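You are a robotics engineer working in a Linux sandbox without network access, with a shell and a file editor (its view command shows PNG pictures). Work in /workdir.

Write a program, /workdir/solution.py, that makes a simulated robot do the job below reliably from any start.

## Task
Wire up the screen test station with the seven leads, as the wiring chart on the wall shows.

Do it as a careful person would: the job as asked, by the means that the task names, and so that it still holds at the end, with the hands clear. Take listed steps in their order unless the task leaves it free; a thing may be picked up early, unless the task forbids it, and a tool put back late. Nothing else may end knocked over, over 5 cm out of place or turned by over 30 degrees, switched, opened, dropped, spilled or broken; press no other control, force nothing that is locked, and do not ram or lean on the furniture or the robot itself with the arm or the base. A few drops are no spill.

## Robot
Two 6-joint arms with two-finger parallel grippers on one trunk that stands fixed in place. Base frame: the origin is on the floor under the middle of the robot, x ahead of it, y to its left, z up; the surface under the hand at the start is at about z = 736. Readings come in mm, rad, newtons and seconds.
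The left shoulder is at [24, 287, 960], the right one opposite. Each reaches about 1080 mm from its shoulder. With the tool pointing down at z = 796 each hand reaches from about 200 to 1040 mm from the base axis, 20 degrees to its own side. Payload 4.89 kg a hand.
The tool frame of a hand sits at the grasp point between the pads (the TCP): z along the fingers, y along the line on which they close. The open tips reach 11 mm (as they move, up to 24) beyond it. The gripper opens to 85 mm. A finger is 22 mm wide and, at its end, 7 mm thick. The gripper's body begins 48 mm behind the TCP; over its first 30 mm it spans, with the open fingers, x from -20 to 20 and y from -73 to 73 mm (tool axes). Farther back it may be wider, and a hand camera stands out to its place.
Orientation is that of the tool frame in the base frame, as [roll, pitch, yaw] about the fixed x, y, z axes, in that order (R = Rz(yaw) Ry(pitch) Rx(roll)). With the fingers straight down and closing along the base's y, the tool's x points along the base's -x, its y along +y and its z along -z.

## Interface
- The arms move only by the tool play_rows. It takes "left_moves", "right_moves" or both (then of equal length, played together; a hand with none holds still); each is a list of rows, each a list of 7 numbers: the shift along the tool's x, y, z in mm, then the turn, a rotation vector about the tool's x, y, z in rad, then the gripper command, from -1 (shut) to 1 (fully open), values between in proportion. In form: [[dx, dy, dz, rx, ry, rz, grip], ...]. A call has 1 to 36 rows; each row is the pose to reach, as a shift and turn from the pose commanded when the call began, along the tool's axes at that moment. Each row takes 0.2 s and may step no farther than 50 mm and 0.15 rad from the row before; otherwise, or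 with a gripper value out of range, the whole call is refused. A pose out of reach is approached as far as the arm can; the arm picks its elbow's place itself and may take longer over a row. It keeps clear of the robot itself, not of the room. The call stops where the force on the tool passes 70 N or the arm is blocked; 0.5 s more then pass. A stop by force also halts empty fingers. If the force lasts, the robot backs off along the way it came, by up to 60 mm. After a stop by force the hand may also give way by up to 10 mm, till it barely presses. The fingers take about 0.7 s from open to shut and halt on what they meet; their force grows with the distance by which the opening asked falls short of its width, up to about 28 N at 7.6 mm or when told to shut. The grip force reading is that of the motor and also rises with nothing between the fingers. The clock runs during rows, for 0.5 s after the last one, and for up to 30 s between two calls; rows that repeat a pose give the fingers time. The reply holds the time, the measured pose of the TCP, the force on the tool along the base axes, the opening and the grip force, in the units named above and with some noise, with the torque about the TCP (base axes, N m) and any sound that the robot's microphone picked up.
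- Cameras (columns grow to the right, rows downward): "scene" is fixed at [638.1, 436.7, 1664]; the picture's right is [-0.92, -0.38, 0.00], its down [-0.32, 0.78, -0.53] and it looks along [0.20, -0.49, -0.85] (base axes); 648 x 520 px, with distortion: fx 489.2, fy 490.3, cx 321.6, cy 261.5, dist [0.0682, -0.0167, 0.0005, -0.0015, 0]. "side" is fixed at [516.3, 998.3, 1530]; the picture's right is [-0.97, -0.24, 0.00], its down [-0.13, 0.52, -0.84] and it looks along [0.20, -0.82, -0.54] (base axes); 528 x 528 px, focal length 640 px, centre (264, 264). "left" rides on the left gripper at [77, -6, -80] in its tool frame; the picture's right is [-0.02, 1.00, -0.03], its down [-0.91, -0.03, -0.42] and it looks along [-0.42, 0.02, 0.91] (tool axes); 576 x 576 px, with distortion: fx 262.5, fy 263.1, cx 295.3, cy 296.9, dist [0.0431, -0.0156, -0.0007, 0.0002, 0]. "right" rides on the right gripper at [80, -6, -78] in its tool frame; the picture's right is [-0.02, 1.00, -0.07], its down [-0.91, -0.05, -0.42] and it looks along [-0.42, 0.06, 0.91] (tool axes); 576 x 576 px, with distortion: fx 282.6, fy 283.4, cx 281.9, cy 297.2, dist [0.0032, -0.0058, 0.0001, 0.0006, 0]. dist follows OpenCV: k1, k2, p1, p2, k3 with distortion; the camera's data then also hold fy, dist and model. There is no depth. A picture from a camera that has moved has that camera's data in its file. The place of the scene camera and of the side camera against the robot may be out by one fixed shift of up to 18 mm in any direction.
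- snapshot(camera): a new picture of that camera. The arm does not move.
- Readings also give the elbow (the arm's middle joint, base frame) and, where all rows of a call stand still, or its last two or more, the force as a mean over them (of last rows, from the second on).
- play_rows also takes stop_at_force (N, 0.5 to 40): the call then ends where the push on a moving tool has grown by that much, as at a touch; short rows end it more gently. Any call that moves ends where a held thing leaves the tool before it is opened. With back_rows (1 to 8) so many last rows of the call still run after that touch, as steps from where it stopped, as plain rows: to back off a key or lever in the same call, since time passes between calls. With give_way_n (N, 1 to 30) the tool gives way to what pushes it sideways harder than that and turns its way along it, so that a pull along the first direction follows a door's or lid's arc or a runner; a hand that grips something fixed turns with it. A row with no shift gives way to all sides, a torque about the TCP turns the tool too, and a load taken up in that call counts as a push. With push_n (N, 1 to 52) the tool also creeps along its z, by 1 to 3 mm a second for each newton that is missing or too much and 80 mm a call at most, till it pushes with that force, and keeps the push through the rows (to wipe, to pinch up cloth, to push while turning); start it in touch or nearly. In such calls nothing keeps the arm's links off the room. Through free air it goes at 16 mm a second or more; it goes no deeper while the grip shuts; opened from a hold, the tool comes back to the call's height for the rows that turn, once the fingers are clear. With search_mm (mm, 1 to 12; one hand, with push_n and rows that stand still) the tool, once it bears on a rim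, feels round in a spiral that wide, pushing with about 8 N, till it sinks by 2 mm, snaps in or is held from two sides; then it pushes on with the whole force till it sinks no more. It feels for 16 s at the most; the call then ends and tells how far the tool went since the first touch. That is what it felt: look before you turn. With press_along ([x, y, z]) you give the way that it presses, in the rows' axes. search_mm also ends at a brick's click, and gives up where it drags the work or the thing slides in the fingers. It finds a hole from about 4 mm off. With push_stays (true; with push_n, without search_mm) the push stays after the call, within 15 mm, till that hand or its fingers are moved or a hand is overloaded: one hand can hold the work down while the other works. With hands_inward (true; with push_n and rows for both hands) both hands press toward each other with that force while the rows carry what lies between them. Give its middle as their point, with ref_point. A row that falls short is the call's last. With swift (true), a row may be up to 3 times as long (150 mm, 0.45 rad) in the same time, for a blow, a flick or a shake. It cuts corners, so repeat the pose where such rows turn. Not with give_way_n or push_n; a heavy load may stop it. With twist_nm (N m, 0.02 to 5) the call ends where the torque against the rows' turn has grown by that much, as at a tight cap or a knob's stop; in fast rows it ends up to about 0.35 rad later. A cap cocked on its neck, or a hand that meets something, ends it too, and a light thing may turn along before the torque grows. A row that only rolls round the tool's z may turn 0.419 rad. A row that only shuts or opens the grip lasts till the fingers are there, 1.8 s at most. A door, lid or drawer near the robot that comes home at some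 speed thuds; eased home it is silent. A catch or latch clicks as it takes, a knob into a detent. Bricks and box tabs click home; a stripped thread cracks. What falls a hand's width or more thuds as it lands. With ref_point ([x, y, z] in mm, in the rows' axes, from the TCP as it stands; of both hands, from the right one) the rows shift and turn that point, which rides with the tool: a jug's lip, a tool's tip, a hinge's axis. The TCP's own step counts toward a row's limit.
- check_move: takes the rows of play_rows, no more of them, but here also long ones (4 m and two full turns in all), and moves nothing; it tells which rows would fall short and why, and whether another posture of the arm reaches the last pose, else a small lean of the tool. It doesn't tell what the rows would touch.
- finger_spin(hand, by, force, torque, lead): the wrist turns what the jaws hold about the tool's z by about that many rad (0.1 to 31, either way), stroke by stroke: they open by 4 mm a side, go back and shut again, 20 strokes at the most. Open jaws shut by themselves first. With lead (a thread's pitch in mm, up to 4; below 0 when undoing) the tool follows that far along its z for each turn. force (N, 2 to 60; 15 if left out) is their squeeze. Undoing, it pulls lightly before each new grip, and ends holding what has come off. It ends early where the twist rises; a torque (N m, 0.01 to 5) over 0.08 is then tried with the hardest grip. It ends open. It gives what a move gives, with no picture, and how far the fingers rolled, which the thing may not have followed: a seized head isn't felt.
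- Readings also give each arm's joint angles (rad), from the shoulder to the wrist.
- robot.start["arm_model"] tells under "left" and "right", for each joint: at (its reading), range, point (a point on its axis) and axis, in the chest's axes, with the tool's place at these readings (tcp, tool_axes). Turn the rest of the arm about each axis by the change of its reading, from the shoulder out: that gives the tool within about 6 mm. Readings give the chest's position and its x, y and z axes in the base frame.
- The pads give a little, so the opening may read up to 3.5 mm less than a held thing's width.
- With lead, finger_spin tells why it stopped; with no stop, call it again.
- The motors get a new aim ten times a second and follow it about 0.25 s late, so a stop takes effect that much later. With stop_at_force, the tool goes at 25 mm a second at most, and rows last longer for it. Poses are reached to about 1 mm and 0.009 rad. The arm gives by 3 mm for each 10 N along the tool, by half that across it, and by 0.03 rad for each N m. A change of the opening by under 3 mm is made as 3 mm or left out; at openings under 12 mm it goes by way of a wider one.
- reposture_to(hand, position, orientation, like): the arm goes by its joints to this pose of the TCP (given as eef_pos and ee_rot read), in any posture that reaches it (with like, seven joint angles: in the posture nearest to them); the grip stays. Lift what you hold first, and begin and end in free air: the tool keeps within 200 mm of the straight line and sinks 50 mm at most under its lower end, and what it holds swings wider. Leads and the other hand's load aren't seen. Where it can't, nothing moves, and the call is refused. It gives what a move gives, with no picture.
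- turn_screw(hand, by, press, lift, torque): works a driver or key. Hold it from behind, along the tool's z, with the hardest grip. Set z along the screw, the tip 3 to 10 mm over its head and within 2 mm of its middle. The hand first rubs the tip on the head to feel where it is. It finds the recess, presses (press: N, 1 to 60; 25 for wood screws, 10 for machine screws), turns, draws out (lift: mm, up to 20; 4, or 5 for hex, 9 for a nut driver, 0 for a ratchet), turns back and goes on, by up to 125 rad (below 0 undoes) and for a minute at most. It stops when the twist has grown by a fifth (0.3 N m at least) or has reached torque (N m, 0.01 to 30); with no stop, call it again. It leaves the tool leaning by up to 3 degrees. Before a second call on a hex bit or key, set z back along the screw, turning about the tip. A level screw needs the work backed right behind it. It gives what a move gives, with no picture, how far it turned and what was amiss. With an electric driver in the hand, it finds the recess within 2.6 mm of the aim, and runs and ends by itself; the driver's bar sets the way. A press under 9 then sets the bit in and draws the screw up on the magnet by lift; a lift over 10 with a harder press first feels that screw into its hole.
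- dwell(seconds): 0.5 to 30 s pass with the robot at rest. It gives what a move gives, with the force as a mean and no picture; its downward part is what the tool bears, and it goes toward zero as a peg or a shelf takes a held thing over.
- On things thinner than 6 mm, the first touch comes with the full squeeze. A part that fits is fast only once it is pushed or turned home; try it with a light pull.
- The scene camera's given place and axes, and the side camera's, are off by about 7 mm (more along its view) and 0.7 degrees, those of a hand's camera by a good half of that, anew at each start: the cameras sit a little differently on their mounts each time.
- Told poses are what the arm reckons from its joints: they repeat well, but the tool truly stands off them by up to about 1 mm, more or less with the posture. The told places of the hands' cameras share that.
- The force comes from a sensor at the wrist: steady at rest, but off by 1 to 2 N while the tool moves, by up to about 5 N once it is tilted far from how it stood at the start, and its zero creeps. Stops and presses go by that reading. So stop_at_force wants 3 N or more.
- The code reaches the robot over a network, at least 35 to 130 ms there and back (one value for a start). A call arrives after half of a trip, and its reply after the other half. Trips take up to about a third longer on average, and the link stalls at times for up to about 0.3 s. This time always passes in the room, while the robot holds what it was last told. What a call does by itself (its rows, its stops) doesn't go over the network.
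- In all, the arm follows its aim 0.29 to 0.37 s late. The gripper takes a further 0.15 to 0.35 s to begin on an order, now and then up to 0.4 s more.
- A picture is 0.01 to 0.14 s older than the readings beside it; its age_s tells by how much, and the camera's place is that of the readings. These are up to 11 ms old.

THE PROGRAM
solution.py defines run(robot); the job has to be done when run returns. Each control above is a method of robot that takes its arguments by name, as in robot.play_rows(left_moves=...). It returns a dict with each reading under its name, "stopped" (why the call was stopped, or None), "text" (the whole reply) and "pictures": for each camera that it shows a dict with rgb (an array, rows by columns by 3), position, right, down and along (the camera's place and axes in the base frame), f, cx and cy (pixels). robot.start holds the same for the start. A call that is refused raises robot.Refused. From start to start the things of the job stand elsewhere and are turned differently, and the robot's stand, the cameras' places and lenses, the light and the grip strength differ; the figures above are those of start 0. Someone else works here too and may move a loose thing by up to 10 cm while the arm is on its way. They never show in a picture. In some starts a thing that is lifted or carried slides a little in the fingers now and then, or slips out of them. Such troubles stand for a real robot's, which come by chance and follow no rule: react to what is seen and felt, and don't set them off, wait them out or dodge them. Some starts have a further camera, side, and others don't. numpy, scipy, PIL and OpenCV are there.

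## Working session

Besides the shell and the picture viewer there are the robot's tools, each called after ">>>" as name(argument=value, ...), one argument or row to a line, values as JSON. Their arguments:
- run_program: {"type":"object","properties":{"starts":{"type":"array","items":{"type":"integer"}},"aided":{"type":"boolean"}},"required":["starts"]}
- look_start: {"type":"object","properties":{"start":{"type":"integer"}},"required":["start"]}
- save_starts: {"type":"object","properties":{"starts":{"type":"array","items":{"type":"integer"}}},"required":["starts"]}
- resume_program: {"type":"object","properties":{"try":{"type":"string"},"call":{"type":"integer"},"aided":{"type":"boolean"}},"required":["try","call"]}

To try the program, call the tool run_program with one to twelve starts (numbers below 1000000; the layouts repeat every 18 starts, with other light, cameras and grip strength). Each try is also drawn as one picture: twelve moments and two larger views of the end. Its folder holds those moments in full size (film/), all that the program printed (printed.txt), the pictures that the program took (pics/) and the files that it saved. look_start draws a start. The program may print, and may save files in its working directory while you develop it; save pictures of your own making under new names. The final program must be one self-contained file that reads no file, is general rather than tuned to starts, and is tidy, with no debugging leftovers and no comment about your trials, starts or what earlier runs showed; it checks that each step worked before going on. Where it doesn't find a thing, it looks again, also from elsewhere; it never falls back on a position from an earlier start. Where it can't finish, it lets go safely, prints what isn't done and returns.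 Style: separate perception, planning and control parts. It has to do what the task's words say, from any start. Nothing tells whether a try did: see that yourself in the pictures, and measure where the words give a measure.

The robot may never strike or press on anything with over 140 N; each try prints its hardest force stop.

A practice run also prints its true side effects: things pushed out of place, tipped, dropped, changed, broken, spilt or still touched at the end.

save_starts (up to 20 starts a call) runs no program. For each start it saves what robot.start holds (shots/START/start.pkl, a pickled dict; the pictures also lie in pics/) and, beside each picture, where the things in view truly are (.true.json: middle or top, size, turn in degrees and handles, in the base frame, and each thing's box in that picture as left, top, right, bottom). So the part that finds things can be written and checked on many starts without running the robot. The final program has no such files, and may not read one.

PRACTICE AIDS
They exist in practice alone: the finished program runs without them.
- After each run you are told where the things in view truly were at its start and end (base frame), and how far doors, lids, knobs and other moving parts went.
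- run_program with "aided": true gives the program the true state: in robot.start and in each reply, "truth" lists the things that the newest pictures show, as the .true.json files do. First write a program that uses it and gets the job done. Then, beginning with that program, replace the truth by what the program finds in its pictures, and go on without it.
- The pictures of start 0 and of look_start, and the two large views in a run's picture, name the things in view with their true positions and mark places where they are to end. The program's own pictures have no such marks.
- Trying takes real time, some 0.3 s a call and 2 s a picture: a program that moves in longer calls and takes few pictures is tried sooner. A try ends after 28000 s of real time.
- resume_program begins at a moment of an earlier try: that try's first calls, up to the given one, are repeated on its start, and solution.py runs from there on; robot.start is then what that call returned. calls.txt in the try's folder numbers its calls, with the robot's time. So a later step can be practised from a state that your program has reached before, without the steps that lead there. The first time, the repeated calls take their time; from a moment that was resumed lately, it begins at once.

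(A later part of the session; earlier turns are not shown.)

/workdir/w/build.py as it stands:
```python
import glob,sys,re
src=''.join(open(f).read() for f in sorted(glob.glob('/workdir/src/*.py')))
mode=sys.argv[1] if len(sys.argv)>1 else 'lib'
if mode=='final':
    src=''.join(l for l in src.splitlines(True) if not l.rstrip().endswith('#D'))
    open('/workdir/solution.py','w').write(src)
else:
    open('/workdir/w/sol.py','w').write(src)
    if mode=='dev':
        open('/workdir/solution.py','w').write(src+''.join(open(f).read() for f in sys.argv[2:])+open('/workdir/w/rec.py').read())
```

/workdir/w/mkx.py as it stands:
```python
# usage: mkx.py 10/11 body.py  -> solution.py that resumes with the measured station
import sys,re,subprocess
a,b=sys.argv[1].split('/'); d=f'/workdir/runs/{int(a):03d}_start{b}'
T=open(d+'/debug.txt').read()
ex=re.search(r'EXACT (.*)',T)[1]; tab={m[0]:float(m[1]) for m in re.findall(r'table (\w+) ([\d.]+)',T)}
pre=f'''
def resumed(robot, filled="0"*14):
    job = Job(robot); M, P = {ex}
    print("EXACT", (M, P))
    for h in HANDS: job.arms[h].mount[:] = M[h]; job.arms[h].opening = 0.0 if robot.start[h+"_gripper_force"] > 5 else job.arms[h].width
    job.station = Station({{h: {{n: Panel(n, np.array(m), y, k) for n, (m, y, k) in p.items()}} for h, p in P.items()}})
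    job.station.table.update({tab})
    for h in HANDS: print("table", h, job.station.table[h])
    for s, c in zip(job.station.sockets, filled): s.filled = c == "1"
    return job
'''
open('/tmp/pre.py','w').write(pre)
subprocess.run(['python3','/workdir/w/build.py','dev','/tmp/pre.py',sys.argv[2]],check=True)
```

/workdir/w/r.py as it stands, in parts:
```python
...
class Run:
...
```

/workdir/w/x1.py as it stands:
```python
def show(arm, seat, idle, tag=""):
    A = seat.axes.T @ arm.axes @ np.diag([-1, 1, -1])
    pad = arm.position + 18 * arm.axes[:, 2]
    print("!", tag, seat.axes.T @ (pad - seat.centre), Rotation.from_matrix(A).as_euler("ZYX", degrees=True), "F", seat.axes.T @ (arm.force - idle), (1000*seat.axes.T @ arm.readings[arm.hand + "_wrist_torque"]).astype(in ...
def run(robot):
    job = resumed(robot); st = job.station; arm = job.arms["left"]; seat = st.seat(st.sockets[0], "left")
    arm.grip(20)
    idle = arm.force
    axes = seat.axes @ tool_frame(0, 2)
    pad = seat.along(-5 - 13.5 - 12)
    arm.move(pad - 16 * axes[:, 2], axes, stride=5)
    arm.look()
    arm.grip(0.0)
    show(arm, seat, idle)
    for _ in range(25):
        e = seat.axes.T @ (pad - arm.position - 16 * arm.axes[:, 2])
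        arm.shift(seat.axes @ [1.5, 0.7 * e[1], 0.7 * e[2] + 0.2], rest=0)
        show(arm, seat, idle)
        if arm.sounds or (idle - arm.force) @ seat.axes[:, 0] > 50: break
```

>>> resume_program(
  try="010_start11",
  call=112,
)

```text
start 11: the program ran to its end; ended at 167 s after 13 calls; force stops 0; side effects: ts a power pluga is still touched; picture: runs/011_start11/film.png
truly, at the start (base frame, mm): blue video lead middle [632.0, 283.0, 741.0]; blue plug middle [731.0, 365.0, 741.0], turned -81.0 degrees; blue plug middle [746.0, 303.0, 741.0], turned -38.0 degrees; red power lead middle [681.0, 219.0, 740.0]; red plug middle [779.0, 136.0, 741.0], turned -142.0 degrees; red plug middle [745.0, 122.0, 741.0], turned -127.0 degrees; yellow touch lead middle [587.0, 104.0, 738.0]; yellow plug middle [721.0, 98.0, 740.0], turned -97.0 degrees; yellow plug middle [671.0, 26.0, 740.0], turned -147.0 degrees; blue video lead middle [606.0, -85.0, 740.0]; blue plug middle [725.0, -3.0, 741.0], turned -67.0 degrees; blue plug middle [685.0, -59.0, 742.0], turned -28.0 degrees; red power lead middle [649.0, -134.0, 738.0]; red plug middle [747.0, -162.0, 742.0], turned -111.0 degrees; red plug middle [781.0, -135.0, 741.0], turned -104.0 degrees; green meter lead middle [568.0, -289.0, 742.0]
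truly, at the end (base frame, mm): blue video lead middle [632.0, 283.0, 741.0]; blue plug middle [731.0, 365.0, 741.0], turned -81.0 degrees; blue plug middle [747.0, 303.0, 741.0], turned -42.0 degrees; red power lead middle [681.0, 253.0, 746.0]; red plug middle [827.0, 280.0, 773.0], turned -90.0 degrees; red plug middle [741.0, 129.0, 741.0], turned -136.0 degrees; yellow touch lead middle [587.0, 104.0, 738.0]; yellow plug middle [721.0, 98.0, 740.0], turned -97.0 degrees; yellow plug middle [671.0, 26.0, 740.0], turned -147.0 degrees; blue video lead middle [606.0, -85.0, 740.0]; blue plug middle [725.0, -3.0, 741.0], turned -67.0 degrees; blue plug middle [685.0, -59.0, 742.0], turned -28.0 degrees; red power lead middle [649.0, -134.0, 738.0]; red plug middle [747.0, -162.0, 742.0], turned -111.0 degrees; red plug middle [781.0, -135.0, 741.0], turned -104.0 degrees; green meter lead middle [568.0, -289.0, 742.0]
[6] !  [-29.8  -0.4  -0.9] [-0.1 -2.2 -0.1] F [ 0.7  0.  -0.4] [ 9 20 10] 6.7 []
[7] !  [-29.8  -0.2  -1.7] [-0.1 -2.  -0.1] F [-5.8 -0.3  1.9] [28 70 10] 6.7 []
[8] !  [-29.8  -0.3  -2. ] [-0.  -1.8 -0.1] F [-9.2  0.7  1.6] [ 45 181  60] 6.7 []
[9] !  [-29.6  -0.3  -2.1] [ 0.  -1.6 -0.1] F [-12.2   0.5   2.1] [ 35 170  50] 6.7 []
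[10] !  [-29.7   0.   -2.8] [-0.1 -1.2 -0.1] F [-17.4   0.2   1.4] [-46 268  30] 6.7 []
[11] !  [-29.6  -0.1  -2.9] [-0.  -1.  -0.1] F [-21.4   1.6   1.8] [-38 329  60] 6.7 []
[12] !  [-29.4  -0.1  -3. ] [-0.1 -0.8 -0.1] F [-24.    1.4   0.8] [-39 379  50] 6.7 []
[13] !  [-24.7   0.3  -1.6] [-0.2 -1.  -0.1] F [-17.    0.2  -2.4] [114 223  10] 6.7 ['heard: snap']
real 12 cpu 1
```

```bash
cd /workdir/w && cat > snd.py <<'E'
from r import *
import glob,collections
for d in sorted(glob.glob(f'/workdir/runs/{int(sys.argv[1]):03d}_start*'),key=lambda d:int(d.split('start')[1])):
    s=d.split('start')[1]; R=Run(f'{sys.argv[1]}/{s}')
    H=[(i,l[7:]) for i,(n,kw,r) in enumerate(R.L) for l in r['text'].splitlines() if l.startswith('heard')]
    pushes={n for n,t in R.lines if t.strip().startswith('push')}
    print(s,dict(collections.Counter(h for _,h in H)),[(i,h,R.L[i][0]) for i,h in H if i not in pushes])
E
python3 snd.py 10; cd ..; sed -i 's/st.sockets\[0\]/st.sockets[5]/' w/x1.py; python3 w/mkx.py 10/9 w/x1.py
```

```text
0 {'snap': 14} []
1 {'snap': 14} []
2 {'snap': 14} []
4 {'snap': 14} []
6 {'snap': 14} []
7 {'snap': 14} []
8 {'snap': 14} []
9 {'snap': 12} []
10 {'snap': 14} []
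11 {'snap': 9, 'thud': 1} [(573, 'snap', 'play_rows'), (1474, 'thud', 'play_rows')]
12 {'snap': 13} []
13 {'snap': 14} []
```

>>> resume_program(
  try="010_start9",
  call=304,
)

```text
start 9: the program ran to its end; ended at 474 s after 14 calls; force stops 0; side effects: ts a power plugb is still touched; ts a power lead is still touched; picture: runs/012_start9/film.png
truly, at the start (base frame, mm): blue video lead middle [567.0, 195.0, 747.0]; blue plug middle [678.0, 252.0, 749.0], turned -79.0 degrees; blue plug middle [690.0, 207.0, 750.0], turned -72.0 degrees; red power lead middle [583.0, 173.0, 748.0]; red plug middle [707.0, 162.0, 750.0], turned -106.0 degrees; red plug middle [694.0, 118.0, 750.0], turned -107.0 degrees; yellow touch lead middle [645.0, 92.0, 746.0]; yellow plug middle [765.0, 51.0, 749.0], turned -127.0 degrees; yellow plug middle [737.0, 15.0, 749.0], turned -127.0 degrees; blue video lead middle [635.0, -60.0, 746.0]; blue plug middle [759.0, -60.0, 749.0], turned -101.0 degrees; blue plug middle [751.0, -105.0, 749.0], turned -101.0 degrees; red power lead middle [540.0, -143.0, 746.0]; red plug middle [658.0, -103.0, 750.0], turned -82.0 degrees; red plug middle [665.0, -149.0, 750.0], turned -82.0 degrees; green meter lead middle [632.0, -195.0, 746.0]
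truly, at the end (base frame, mm): blue video lead middle [704.0, 110.0, 762.0]; blue plug middle [823.0, 208.0, 782.0], turned -93.0 degrees; blue plug middle [808.0, 48.0, 782.0], turned -94.0 degrees; red power lead middle [662.0, 69.0, 754.0]; red plug middle [744.0, 164.0, 750.0], turned -69.0 degrees; red plug middle [805.0, 9.0, 781.0], turned -96.0 degrees; yellow touch lead middle [706.0, 95.0, 762.0]; yellow plug middle [820.0, 169.0, 782.0], turned -95.0 degrees; yellow plug middle [812.0, 87.0, 782.0], turned -95.0 degrees; blue video lead middle [635.0, -60.0, 746.0]; blue plug middle [759.0, -60.0, 749.0], turned -101.0 degrees; blue plug middle [751.0, -105.0, 749.0], turned -101.0 degrees; red power lead middle [540.0, -143.0, 746.0]; red plug middle [658.0, -103.0, 750.0], turned -82.0 degrees; red plug middle [665.0, -149.0, 750.0], turned -82.0 degrees; green meter lead middle [632.0, -195.0, 746.0]
[6] !  [-30.2   0.5  -1.9] [-0.1 -2.2 -0.3] F [1.  1.1 0.1] [-19 108  20] 7.1 []
[7] !  [-30.2   0.2  -1.9] [-0.  -2.1 -0.3] F [-3.6  2.5  0.9] [41 94 70] 7.1 []
[8] !  [-30.2   0.1  -1.7] [-0.  -1.8 -0.2] F [-9.6  3.2  2. ] [-24 158  60] 7.1 []
[9] !  [-30.1  -0.1  -1.9] [-0.  -1.7 -0.2] F [-12.1   2.6   2.4] [ 39 224  50] 7.1 []
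[10] !  [-29.8  -0.5  -2.4] [-0.1 -1.4 -0.2] F [-17.    2.5   3.1] [-18 319  40] 7.1 []
[11] !  [-29.8  -0.6  -2.5] [-0.1 -1.1 -0.2] F [-20.3   2.7   2.7] [ -2 361  30] 7.1 []
[12] !  [-29.7  -0.7  -2.7] [-0.3 -0.8 -0.2] F [-25.8   2.6   1.5] [-34 488  30] 7.1 []
[13] !  [-29.6  -0.8  -2.7] [-0.3 -0.6 -0.2] F [-27.1   2.4   0.2] [-52 577  30] 7.1 []
[14] !  [-24.9   0.3  -1.3] [-0.3 -1.  -0.4] F [-16.9  -0.2  -0.8] [  6 372 -30] 7.8 ['heard: snap']
real 20 cpu 1
```

```bash
cd /workdir/w && grep -E "STEP|survey|guess|^.{0,14} plug|grasps" ../runs/010_start6/debug.txt | awk -F'[][ ]' '$2>=640 && $2<=730' | cut -c1-250; python3 r.py p 10/6 690 703
```

```text
[652 958s] survey 7 rB(-127,-81,29|90) yB(-138,-330,-37|95) yB(-122,-302,-7|86) rB(-90,-169,0|95) extra [('red', array([ -6.9, 203.9]), 0.64), ('red', array([-25.6, 192.5]), 0.64), ('yellow', array([-204. , -291.5]), 0.63)]
[652 958s] STEP ('red', 'B') [ -90.8 -169.5    7. ] -> driver B right
[658 969s] guess [ -89.5 -169.5    5.5] [ 0. -0.  0.] 0.97 0.98
[658 969s] grasps False 0:0.0/0.8 1:1.1/1.2 2:4.4/1.7 3:4.0/4.8 4:5.0/5.8 5:24.8/3.9 6:27.4/4.2 7:15.9/7.4 8:49.4/35.4 9:84.0/84.5 10:101.9/47.4 11:118.9/22.2 12:110.1/5.4 13:86.7/5.6 14:60.9/5.8
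[658 969s] plug [ -91.2 -169.7    6.9] [-2.   0.4  0. ] 0.95 hold 0 True 0.0 None
[697 1024s] survey 5 rB(-111,-90,45|80) yB(-137,-330,-37|95) yB(-123,-302,-7|86) extra [('red', array([-13.7, 197.2]), 0.64), ('red', array([ -5.9, 207.4]), 0.63)]
[697 1024s] STEP ('red', 'B') [-111.5  -90.8    7. ] -> pattern generator right
[719 1054s] survey 6 rB(-114,-90,45|82) yB(-138,-329,-37|95) yB(-123,-301,-7|86) extra [('red', array([ -5.8, 207.5]), 0.66), ('red', array([-24.5, 193.1]), 0.64), ('yellow', array([-205. , -291.8]), 0.62)]
[719 1054s] STEP ('red', 'B') [-114.3  -90.5    7. ] -> pattern generator right
```

View /workdir/w/o.png

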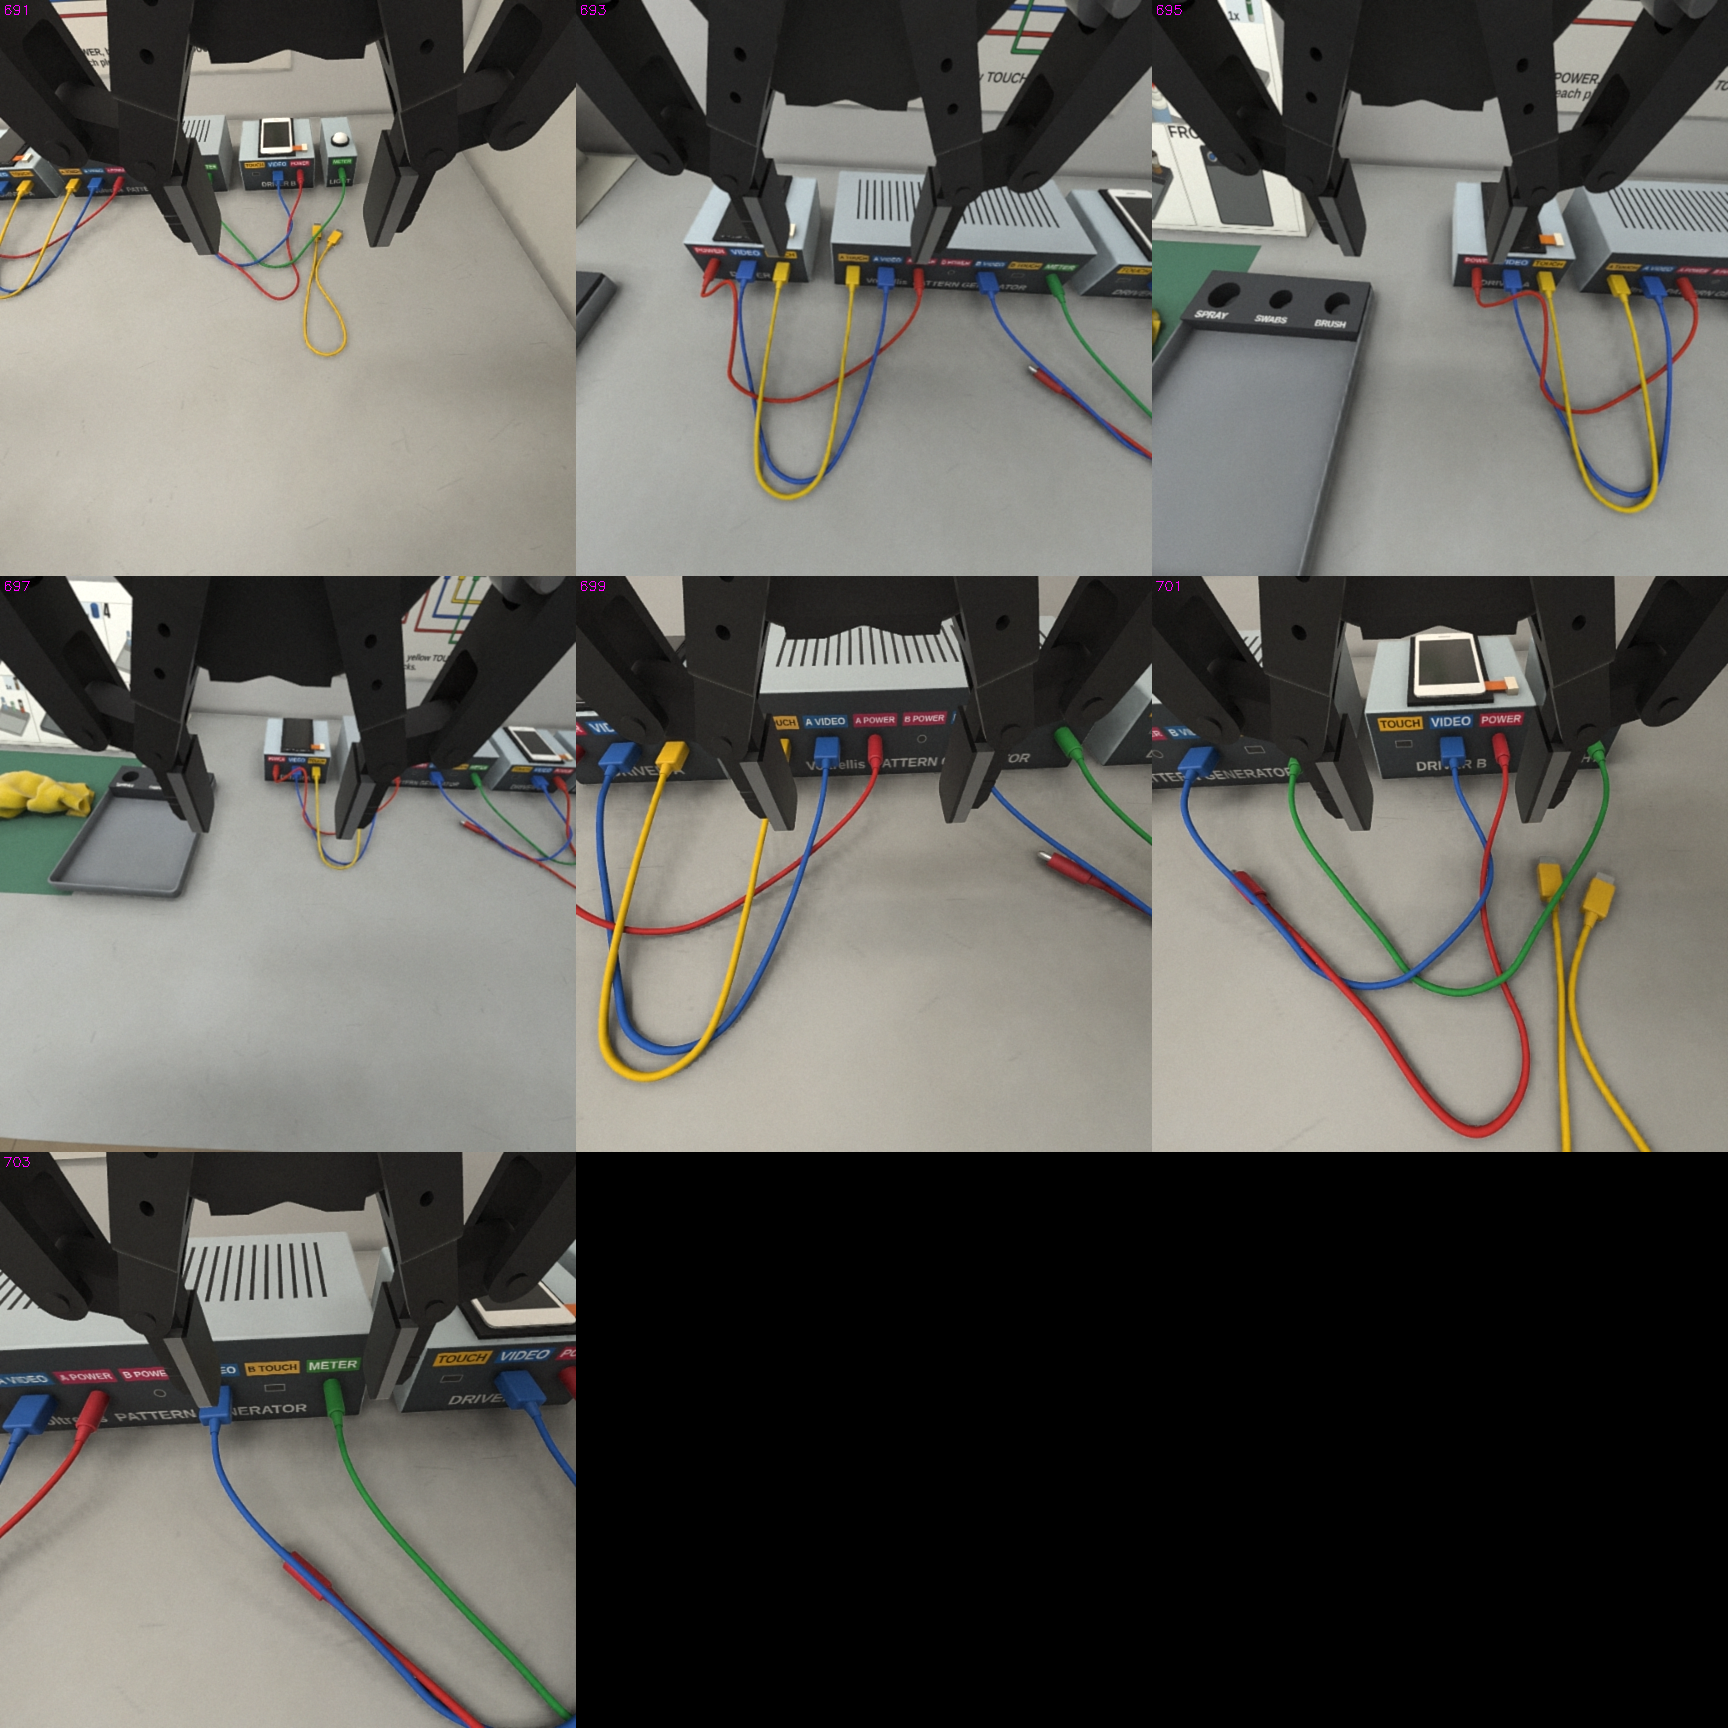

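```bash
cd /workdir/w && grep -E "STEP|guess|^.{0,14} plug|grasps|missed|park" ../runs/010_start10/debug.txt | awk -F'[][ ]' '$2>=660 && $2<=1000' | cut -c1-250; python3 r.py m 10/10
```

```text
[664 989s] guess [ -56.5 -360.8    5.5] [-52.5  -0.    0. ] 0.97 1.0
[664 989s] grasps False 0:0.0/0.8 1:0.4/1.2 2:0.9/1.7 3:7.0/7.8 4:8.0/8.8 5:5.3/3.9 6:9.1/4.1 7:13.0/4.3 8:9.5/4.5 9:6.1/4.7 10:4.1/4.9 11:12.2/9.4 12:23.5/20.6 13:28.8/25.2 14:23.4/16.6
[664 989s] plug [ -56.5 -360.5    5.3] [-50.7   2.5  -3.7] 0.91 hold 0 True 0.0 None
[703 1046s] STEP ('green', 'meter') [ -21.4 -299.8    7. ] -> pattern generator right
[709 1056s] guess [ -22.2 -299.7    5.5] [-22.5  -0.    0. ] 0.93 0.87
[709 1056s] grasps False 2:44.8/99.0 3:59.5/99.0 5:93.7/58.7 6:89.4/54.6 7:59.7/33.5 8:40.9/16.2 9:36.0/6.3 10:31.8/4.9 11:23.2/5.1 12:26.3/5.5 13:49.1/5.7 14:64.3/5.9
[709 1056s] plug [ -22.4 -299.3    6.2] [-20.9   0.9  -0. ] 0.92 hold 10 False 4.9 [  0.  -20.   -8.3]
[715 1067s] ! missed ('green', 'meter') 10 0.0
[731 1091s] STEP ('green', 'meter') [ -20.6 -299.9    7. ] -> pattern generator right
[737 1100s] guess [ -21.3 -299.8    5.5] [-30.  -0.   0.] 0.93 0.9
[737 1100s] grasps False 5:24.1/9.0 6:17.0/7.1 7:14.0/4.3 8:20.5/4.6 9:24.1/4.7 10:36.8/8.9 11:31.2/5.1 12:27.8/5.5 13:28.0/5.7 14:31.4/5.9
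[737 1100s] plug [ -21.3 -299.7    5.8] [-31.7   0.2   0. ] 0.94 hold 7 False 4.3 [ 0.  20.  -8.3]
[743 1112s] ! missed ('green', 'meter') 7 0.0
[759 1136s] STEP ('blue', 'B') [-126.6  -41.5    7. ] -> driver B right
[765 1146s] guess [-126.3  -41.5    5.5] [30. -0.  0.] 0.9 0.99
[765 1146s] grasps True 0:23.3/9.5 1:25.9/6.3 2:33.7/3.1 3:36.8/25.2 4:44.4/26.2 5:27.9/3.9 6:36.8/4.1 7:28.3/4.3 8:21.2/4.5 9:23.6/5.3 10:29.6/5.5 11:23.2/6.0 12:14.7/6.2 13:26.6/5.8 14:45.8/5.8
[765 1146s] plug [-126.8  -40.6    6.2] [30.9  2.7  4.5] 0.9 hold 2 True 3.1 [  0.   20.  -13.6]
[807 1209s] STEP ('blue', 'B') [-86.7 -27.    7. ] -> pattern generator left
[813 1219s] guess [-86.4 -26.    5.5] [37.5 20.  45. ] 0.88 0.92
[813 1219s] grasps True 0:11.5/1.5 1:13.6/1.2 2:14.1/1.7 3:15.5/4.8 4:16.2/5.8 5:47.6/3.9 6:52.9/4.1 7:44.3/4.3 8:43.1/4.5 9:46.2/4.7 10:50.0/4.9 11:54.6/6.6 12:62.1/12.6 13:65.2/20.8 14:62.6/24.7
[813 1219s] plug [-86.8 -26.    6.4] [39.7  0.4  4.8] 0.92 hold 1 True 1.2 [  0.   20.  -12.4]
[854 1276s] STEP ('green', 'meter') [ -47.8 -317.7    7. ] -> light meter right
[860 1285s] guess [ -48.6 -318.7    5.5] [-22.5  -0.    0. ] 0.92 0.96
[860 1285s] grasps False 0:8.7/6.6 1:6.2/2.6 2:5.9/2.3 3:34.6/23.0 4:49.5/49.6 5:5.9/3.9 6:4.7/4.1 7:3.5/4.3 8:3.7/4.5 9:3.9/4.7 10:4.1/4.9 11:4.3/5.1 12:4.5/5.3 13:6.1/5.5 14:12.8/5.7
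[860 1285s] plug [ -49.6 -317.5    6.6] [-18.8   1.6  -0.1] 0.93 hold 2 True 2.3 [  0.  -20.  -13.4]
[917 1357s] STEP ('green', 'meter') [ -15.6 -313.2    7. ] -> pattern generator right
[923 1367s] guess [ -16.4 -314.1    5.5] [-30.  -0.   0.] 0.92 0.98
[923 1367s] grasps False 2:33.7/99.0 5:26.8/99.0 6:41.8/7.1 7:37.5/11.3 8:31.0/4.5 9:20.9/4.7 10:17.3/8.9 11:17.2/6.6 12:19.6/10.4 13:14.4/5.5 14:18.0/5.7
[923 1367s] plug [ -16.9 -313.4    6. ] [-27.1   0.7  -0. ] 0.96 hold 8 False 4.5 [  0.  -20.   -8.2]
[929 1379s] ! missed ('green', 'meter') 8 0.0
[950 1409s] STEP ('green', 'meter') [ -15.3 -303.7    7. ] -> pattern generator right
[956 1418s] guess [ -14.1 -304.7    5.5] [-52.5  -0.    0. ] 0.93 0.9
[956 1418s] grasps False 7:40.5/99.0 8:47.0/99.0 9:61.7/99.0 10:47.6/11.9 11:43.7/5.1 12:50.0/5.3 13:51.4/10.6 14:60.1/12.4
[956 1418s] plug [ -14.8 -303.3    6.4] [-50.8   1.3  -0. ] 0.92 hold 11 False 5.1 [  0.  -20.   -8.4]
[962 1430s] ! missed ('green', 'meter') 11 0.0
[978 1454s] STEP ('green', 'meter') [  -7.9 -303.7    7. ] -> pattern generator right
[984 1464s] guess [  -7.6 -303.7    5.5] [-45.  -0.   0.] 0.93 0.9
[984 1464s] grasps False 8:43.6/99.0 9:46.9/99.0 10:45.4/11.9 11:39.3/12.1 12:40.3/5.3 13:48.7/5.5 14:45.0/5.7
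[984 1464s] plug [  -8.8 -303.4    6.6] [-48.4   3.2   0.1] 0.9 hold 12 False 5.3 [  0.  -20.   -7.8]
[990 1475s] ! missed ('green', 'meter') 12 0.0
```

View /workdir/w/o.png

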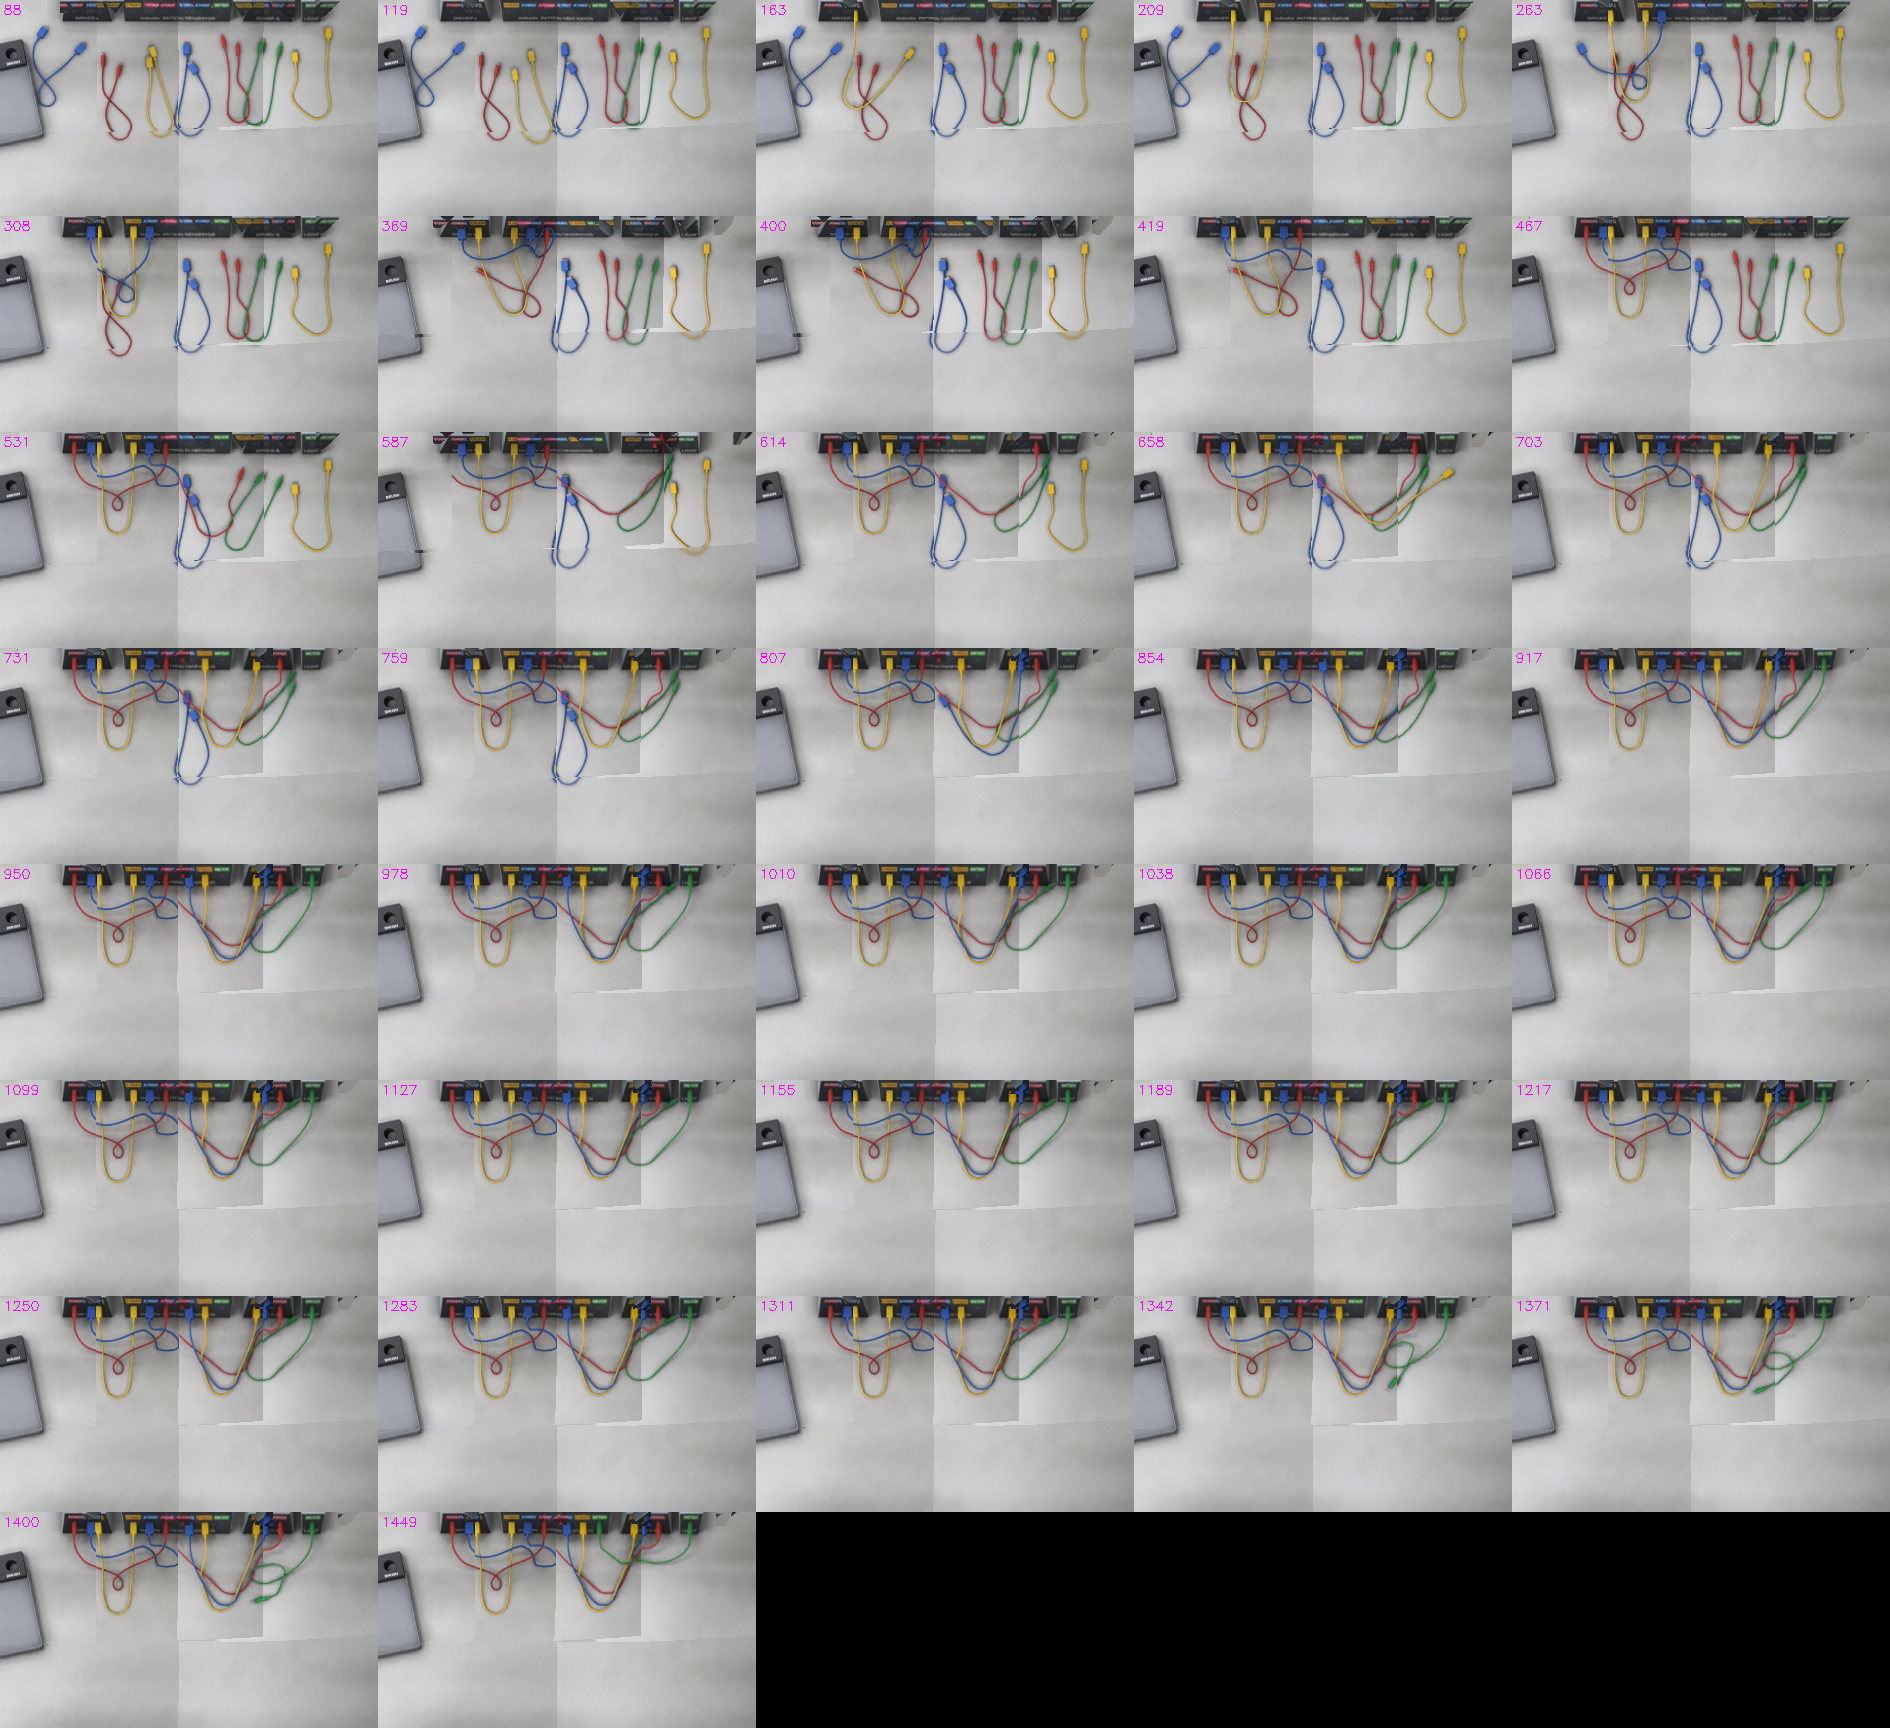

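```bash
cd /workdir/w && cat > gs.py <<'E'
import sys,re,glob,collections
T=collections.defaultdict(list)
for run in sys.argv[1:]:
  for d in sorted(glob.glob(f'/workdir/runs/{int(run):03d}_start*'),key=lambda d:int(d.split('start')[1])):
    s=d.split('start')[1]
    L=[(int(m[1]),m[2].strip()) for l in open(d+'/debug.txt') if (m:=re.match(r'\[(\d+) \d+s\] (.*)',l))]
    key=None
    for n,t in L:
        if m:=re.match(r'plug .* hold (\d+) (\w+) ([\d.]+) (.*)',t):
            h=int(m[1]); key=('cord' if h>4 else 'firm' if m[2]=='True' else 'plug','direct' if m[4].startswith('None') else 'part'); c=float(m[3])
        if key and t.startswith(('held','! missed','! moved')):
            T[key].append((t.startswith('held'),f'{s}/{n}',h,c,t.split()[-1] if t[0]=='!' else t.split('width ')[1].split('/')[0])); key=None
for k,v in sorted(T.items()):
    print(k,sum(x[0] for x in v),'/',len(v)); print('   miss',' '.join('%s:h%d,c%.0f,w%s'%x[1:] for x in v if not x[0]))
    if k[0]!='firm': print('   ok',' '.join('%s:h%d,c%.0f,w%s'%x[1:] for x in v if x[0]))
E
python3 gs.py 10; python3 r.py i 10/10 705 707 709 710 923 924
```

```text
('cord', 'direct') 27 / 31
   miss 6/865:h11,c6,w15.2 8/575:h5,c8,w12.4 8/600:h5,c10,w12.8 11/1352:h9,c4,w0.0
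   ok 0/189:h5,c3,w6.7 0/218:h5,c3,w6.7 2/97:h7,c4,w3.2 2/307:h5,c3,w6.8 2/603:h5,c3,w6.5 2/681:h6,c3,w2.9 2/710:h7,c4,w2.9 2/828:h6,c3,w3.6 4/246:h8,c4,w2.9 4/854:h10,c4,w2.0 4/883:h6,c3,w2.0 6/424:h5,c3,w6.9 6/891:h12,c5,w6.4 7/373:h5,c4,w6.8 7/510:h5,c3,w6.8 7/585:h5,c3,w7.1 7/845:h5,c3,w7.1 8/752:h10,c4,w2.4 10/1381:h5,c3,w6.8 11/353:h9,c4,w2.9 12/333:h5,c4,w6.4 12/511:h6,c3,w3.3 12/546:h8,c4,w2.4 12/806:h7,c4,w3.3 12/1018:h12,c13,w2.4 12/1123:h14,c5,w2.4 13/431:h6,c4,w2.9
('cord', 'part') 17 / 47
   miss 1/448:h12,c5,w0.0 1/778:h11,c6,w0.7 4/560:h5,c4,w0.0 6/1075:h5,c4,w0.0 7/696:h5,c4,w14.9 7/724:h6,c4,w0.0 7/752:h7,c4,w0.0 10/715:h10,c5,w0.0 10/743:h7,c4,w0.0 10/929:h8,c4,w0.0 10/962:h11,c5,w0.0 10/990:h12,c5,w0.0 10/1022:h13,c6,w0.0 10/1050:h14,c6,w0.0 10/1078:h12,c9,w0.0 10/1111:h13,c10,w0.0 10/1139:h14,c10,w0.0 10/1167:h11,c12,w0.0 10/1201:h14,c14,w0.0 10/1229:h11,c16,w0.0 10/1261:h10,c12,w14.8 10/1295:h12,c16,w0.0 11/384:h8,c4,w0.0 11/908:h6,c4,w0.0 11/1262:h8,c4,w0.0 11/1290:h7,c4,w1.2 11/1380:h6,c4,w0.0 12/282:h6,c8,w0.0 12/458:h5,c4,w14.7 12/1315:h9,c5,w0.0
   ok 1/632:h5,c4,w6.7 1/806:h8,c4,w3.7 2/574:h6,c4,w3.6 4/346:h8,c4,w3.2 4/458:h8,c7,w2.3 6/243:h5,c4,w6.9 6/969:h7,c4,w2.1 7/344:h9,c18,w3.7 10/100:h5,c4,w6.8 10/1323:h13,c16,w2.9 12/201:h8,c4,w3.3 12/364:h6,c4,w3.3 12/578:h8,c4,w2.4 12/1155:h6,c4,w3.3 12/1186:h13,c6,w2.4 12/1343:h5,c8,w6.8 13/311:h9,c5,w3.2
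('firm', 'direct') 126 / 126
   miss 
('firm', 'part') 46 / 55
   miss 4/532:h0,c2,w24.1 4/587:h1,c4,w20.0 4/828:h0,c4,w26.1 6/840:h0,c4,w22.8 6/1103:h2,c2,w0.0 8/985:h0,c4,w0.0 11/1496:h0,c1,w26.1 11/1523:h1,c1,w26.1 12/485:h2,c2,w17.6
('plug', 'direct') 8 / 11
   miss 12/229:h4,c11,w25.3 12/254:h4,c20,w25.3 12/307:h4,c26,w26.0
   ok 6/998:h3,c4,w15.2 8/626:h2,c4,w19.2 10/1352:h0,c3,w11.2 11/1202:h1,c4,w21.2 11/1231:h1,c3,w21.2 11/1406:h0,c3,w10.4 11/1435:h0,c4,w20.9 12/1215:h0,c3,w10.8
('plug', 'part') 5 / 7
   miss 4/801:h3,c5,w26.1 7/669:h0,c4,w0.0
   ok 1/837:h4,c12,w15.2 11/324:h0,c4,w18.8 11/469:h4,c8,w19.1 11/1466:h0,c4,w10.4 12/1050:h4,c7,w11.2Traceback (most recent call last):
  File "/workdir/w/r.py", line 49, in <module>
    grid([pic(R.L,k)['rgb'][::-1,::-1] for k in S],min(3,len(S)),'/workdir/w/o.png',S)
          ~~~^^^^^^^
  File "/workdir/w/v.py", line 46, in pic
    p=dict(list(L[i][2]['pictures'].values())[0])
           ~~~~~~~~~~~~~~~~~~~~~~~~~~~~~~~~~~^^^
IndexError: list index out of range
```

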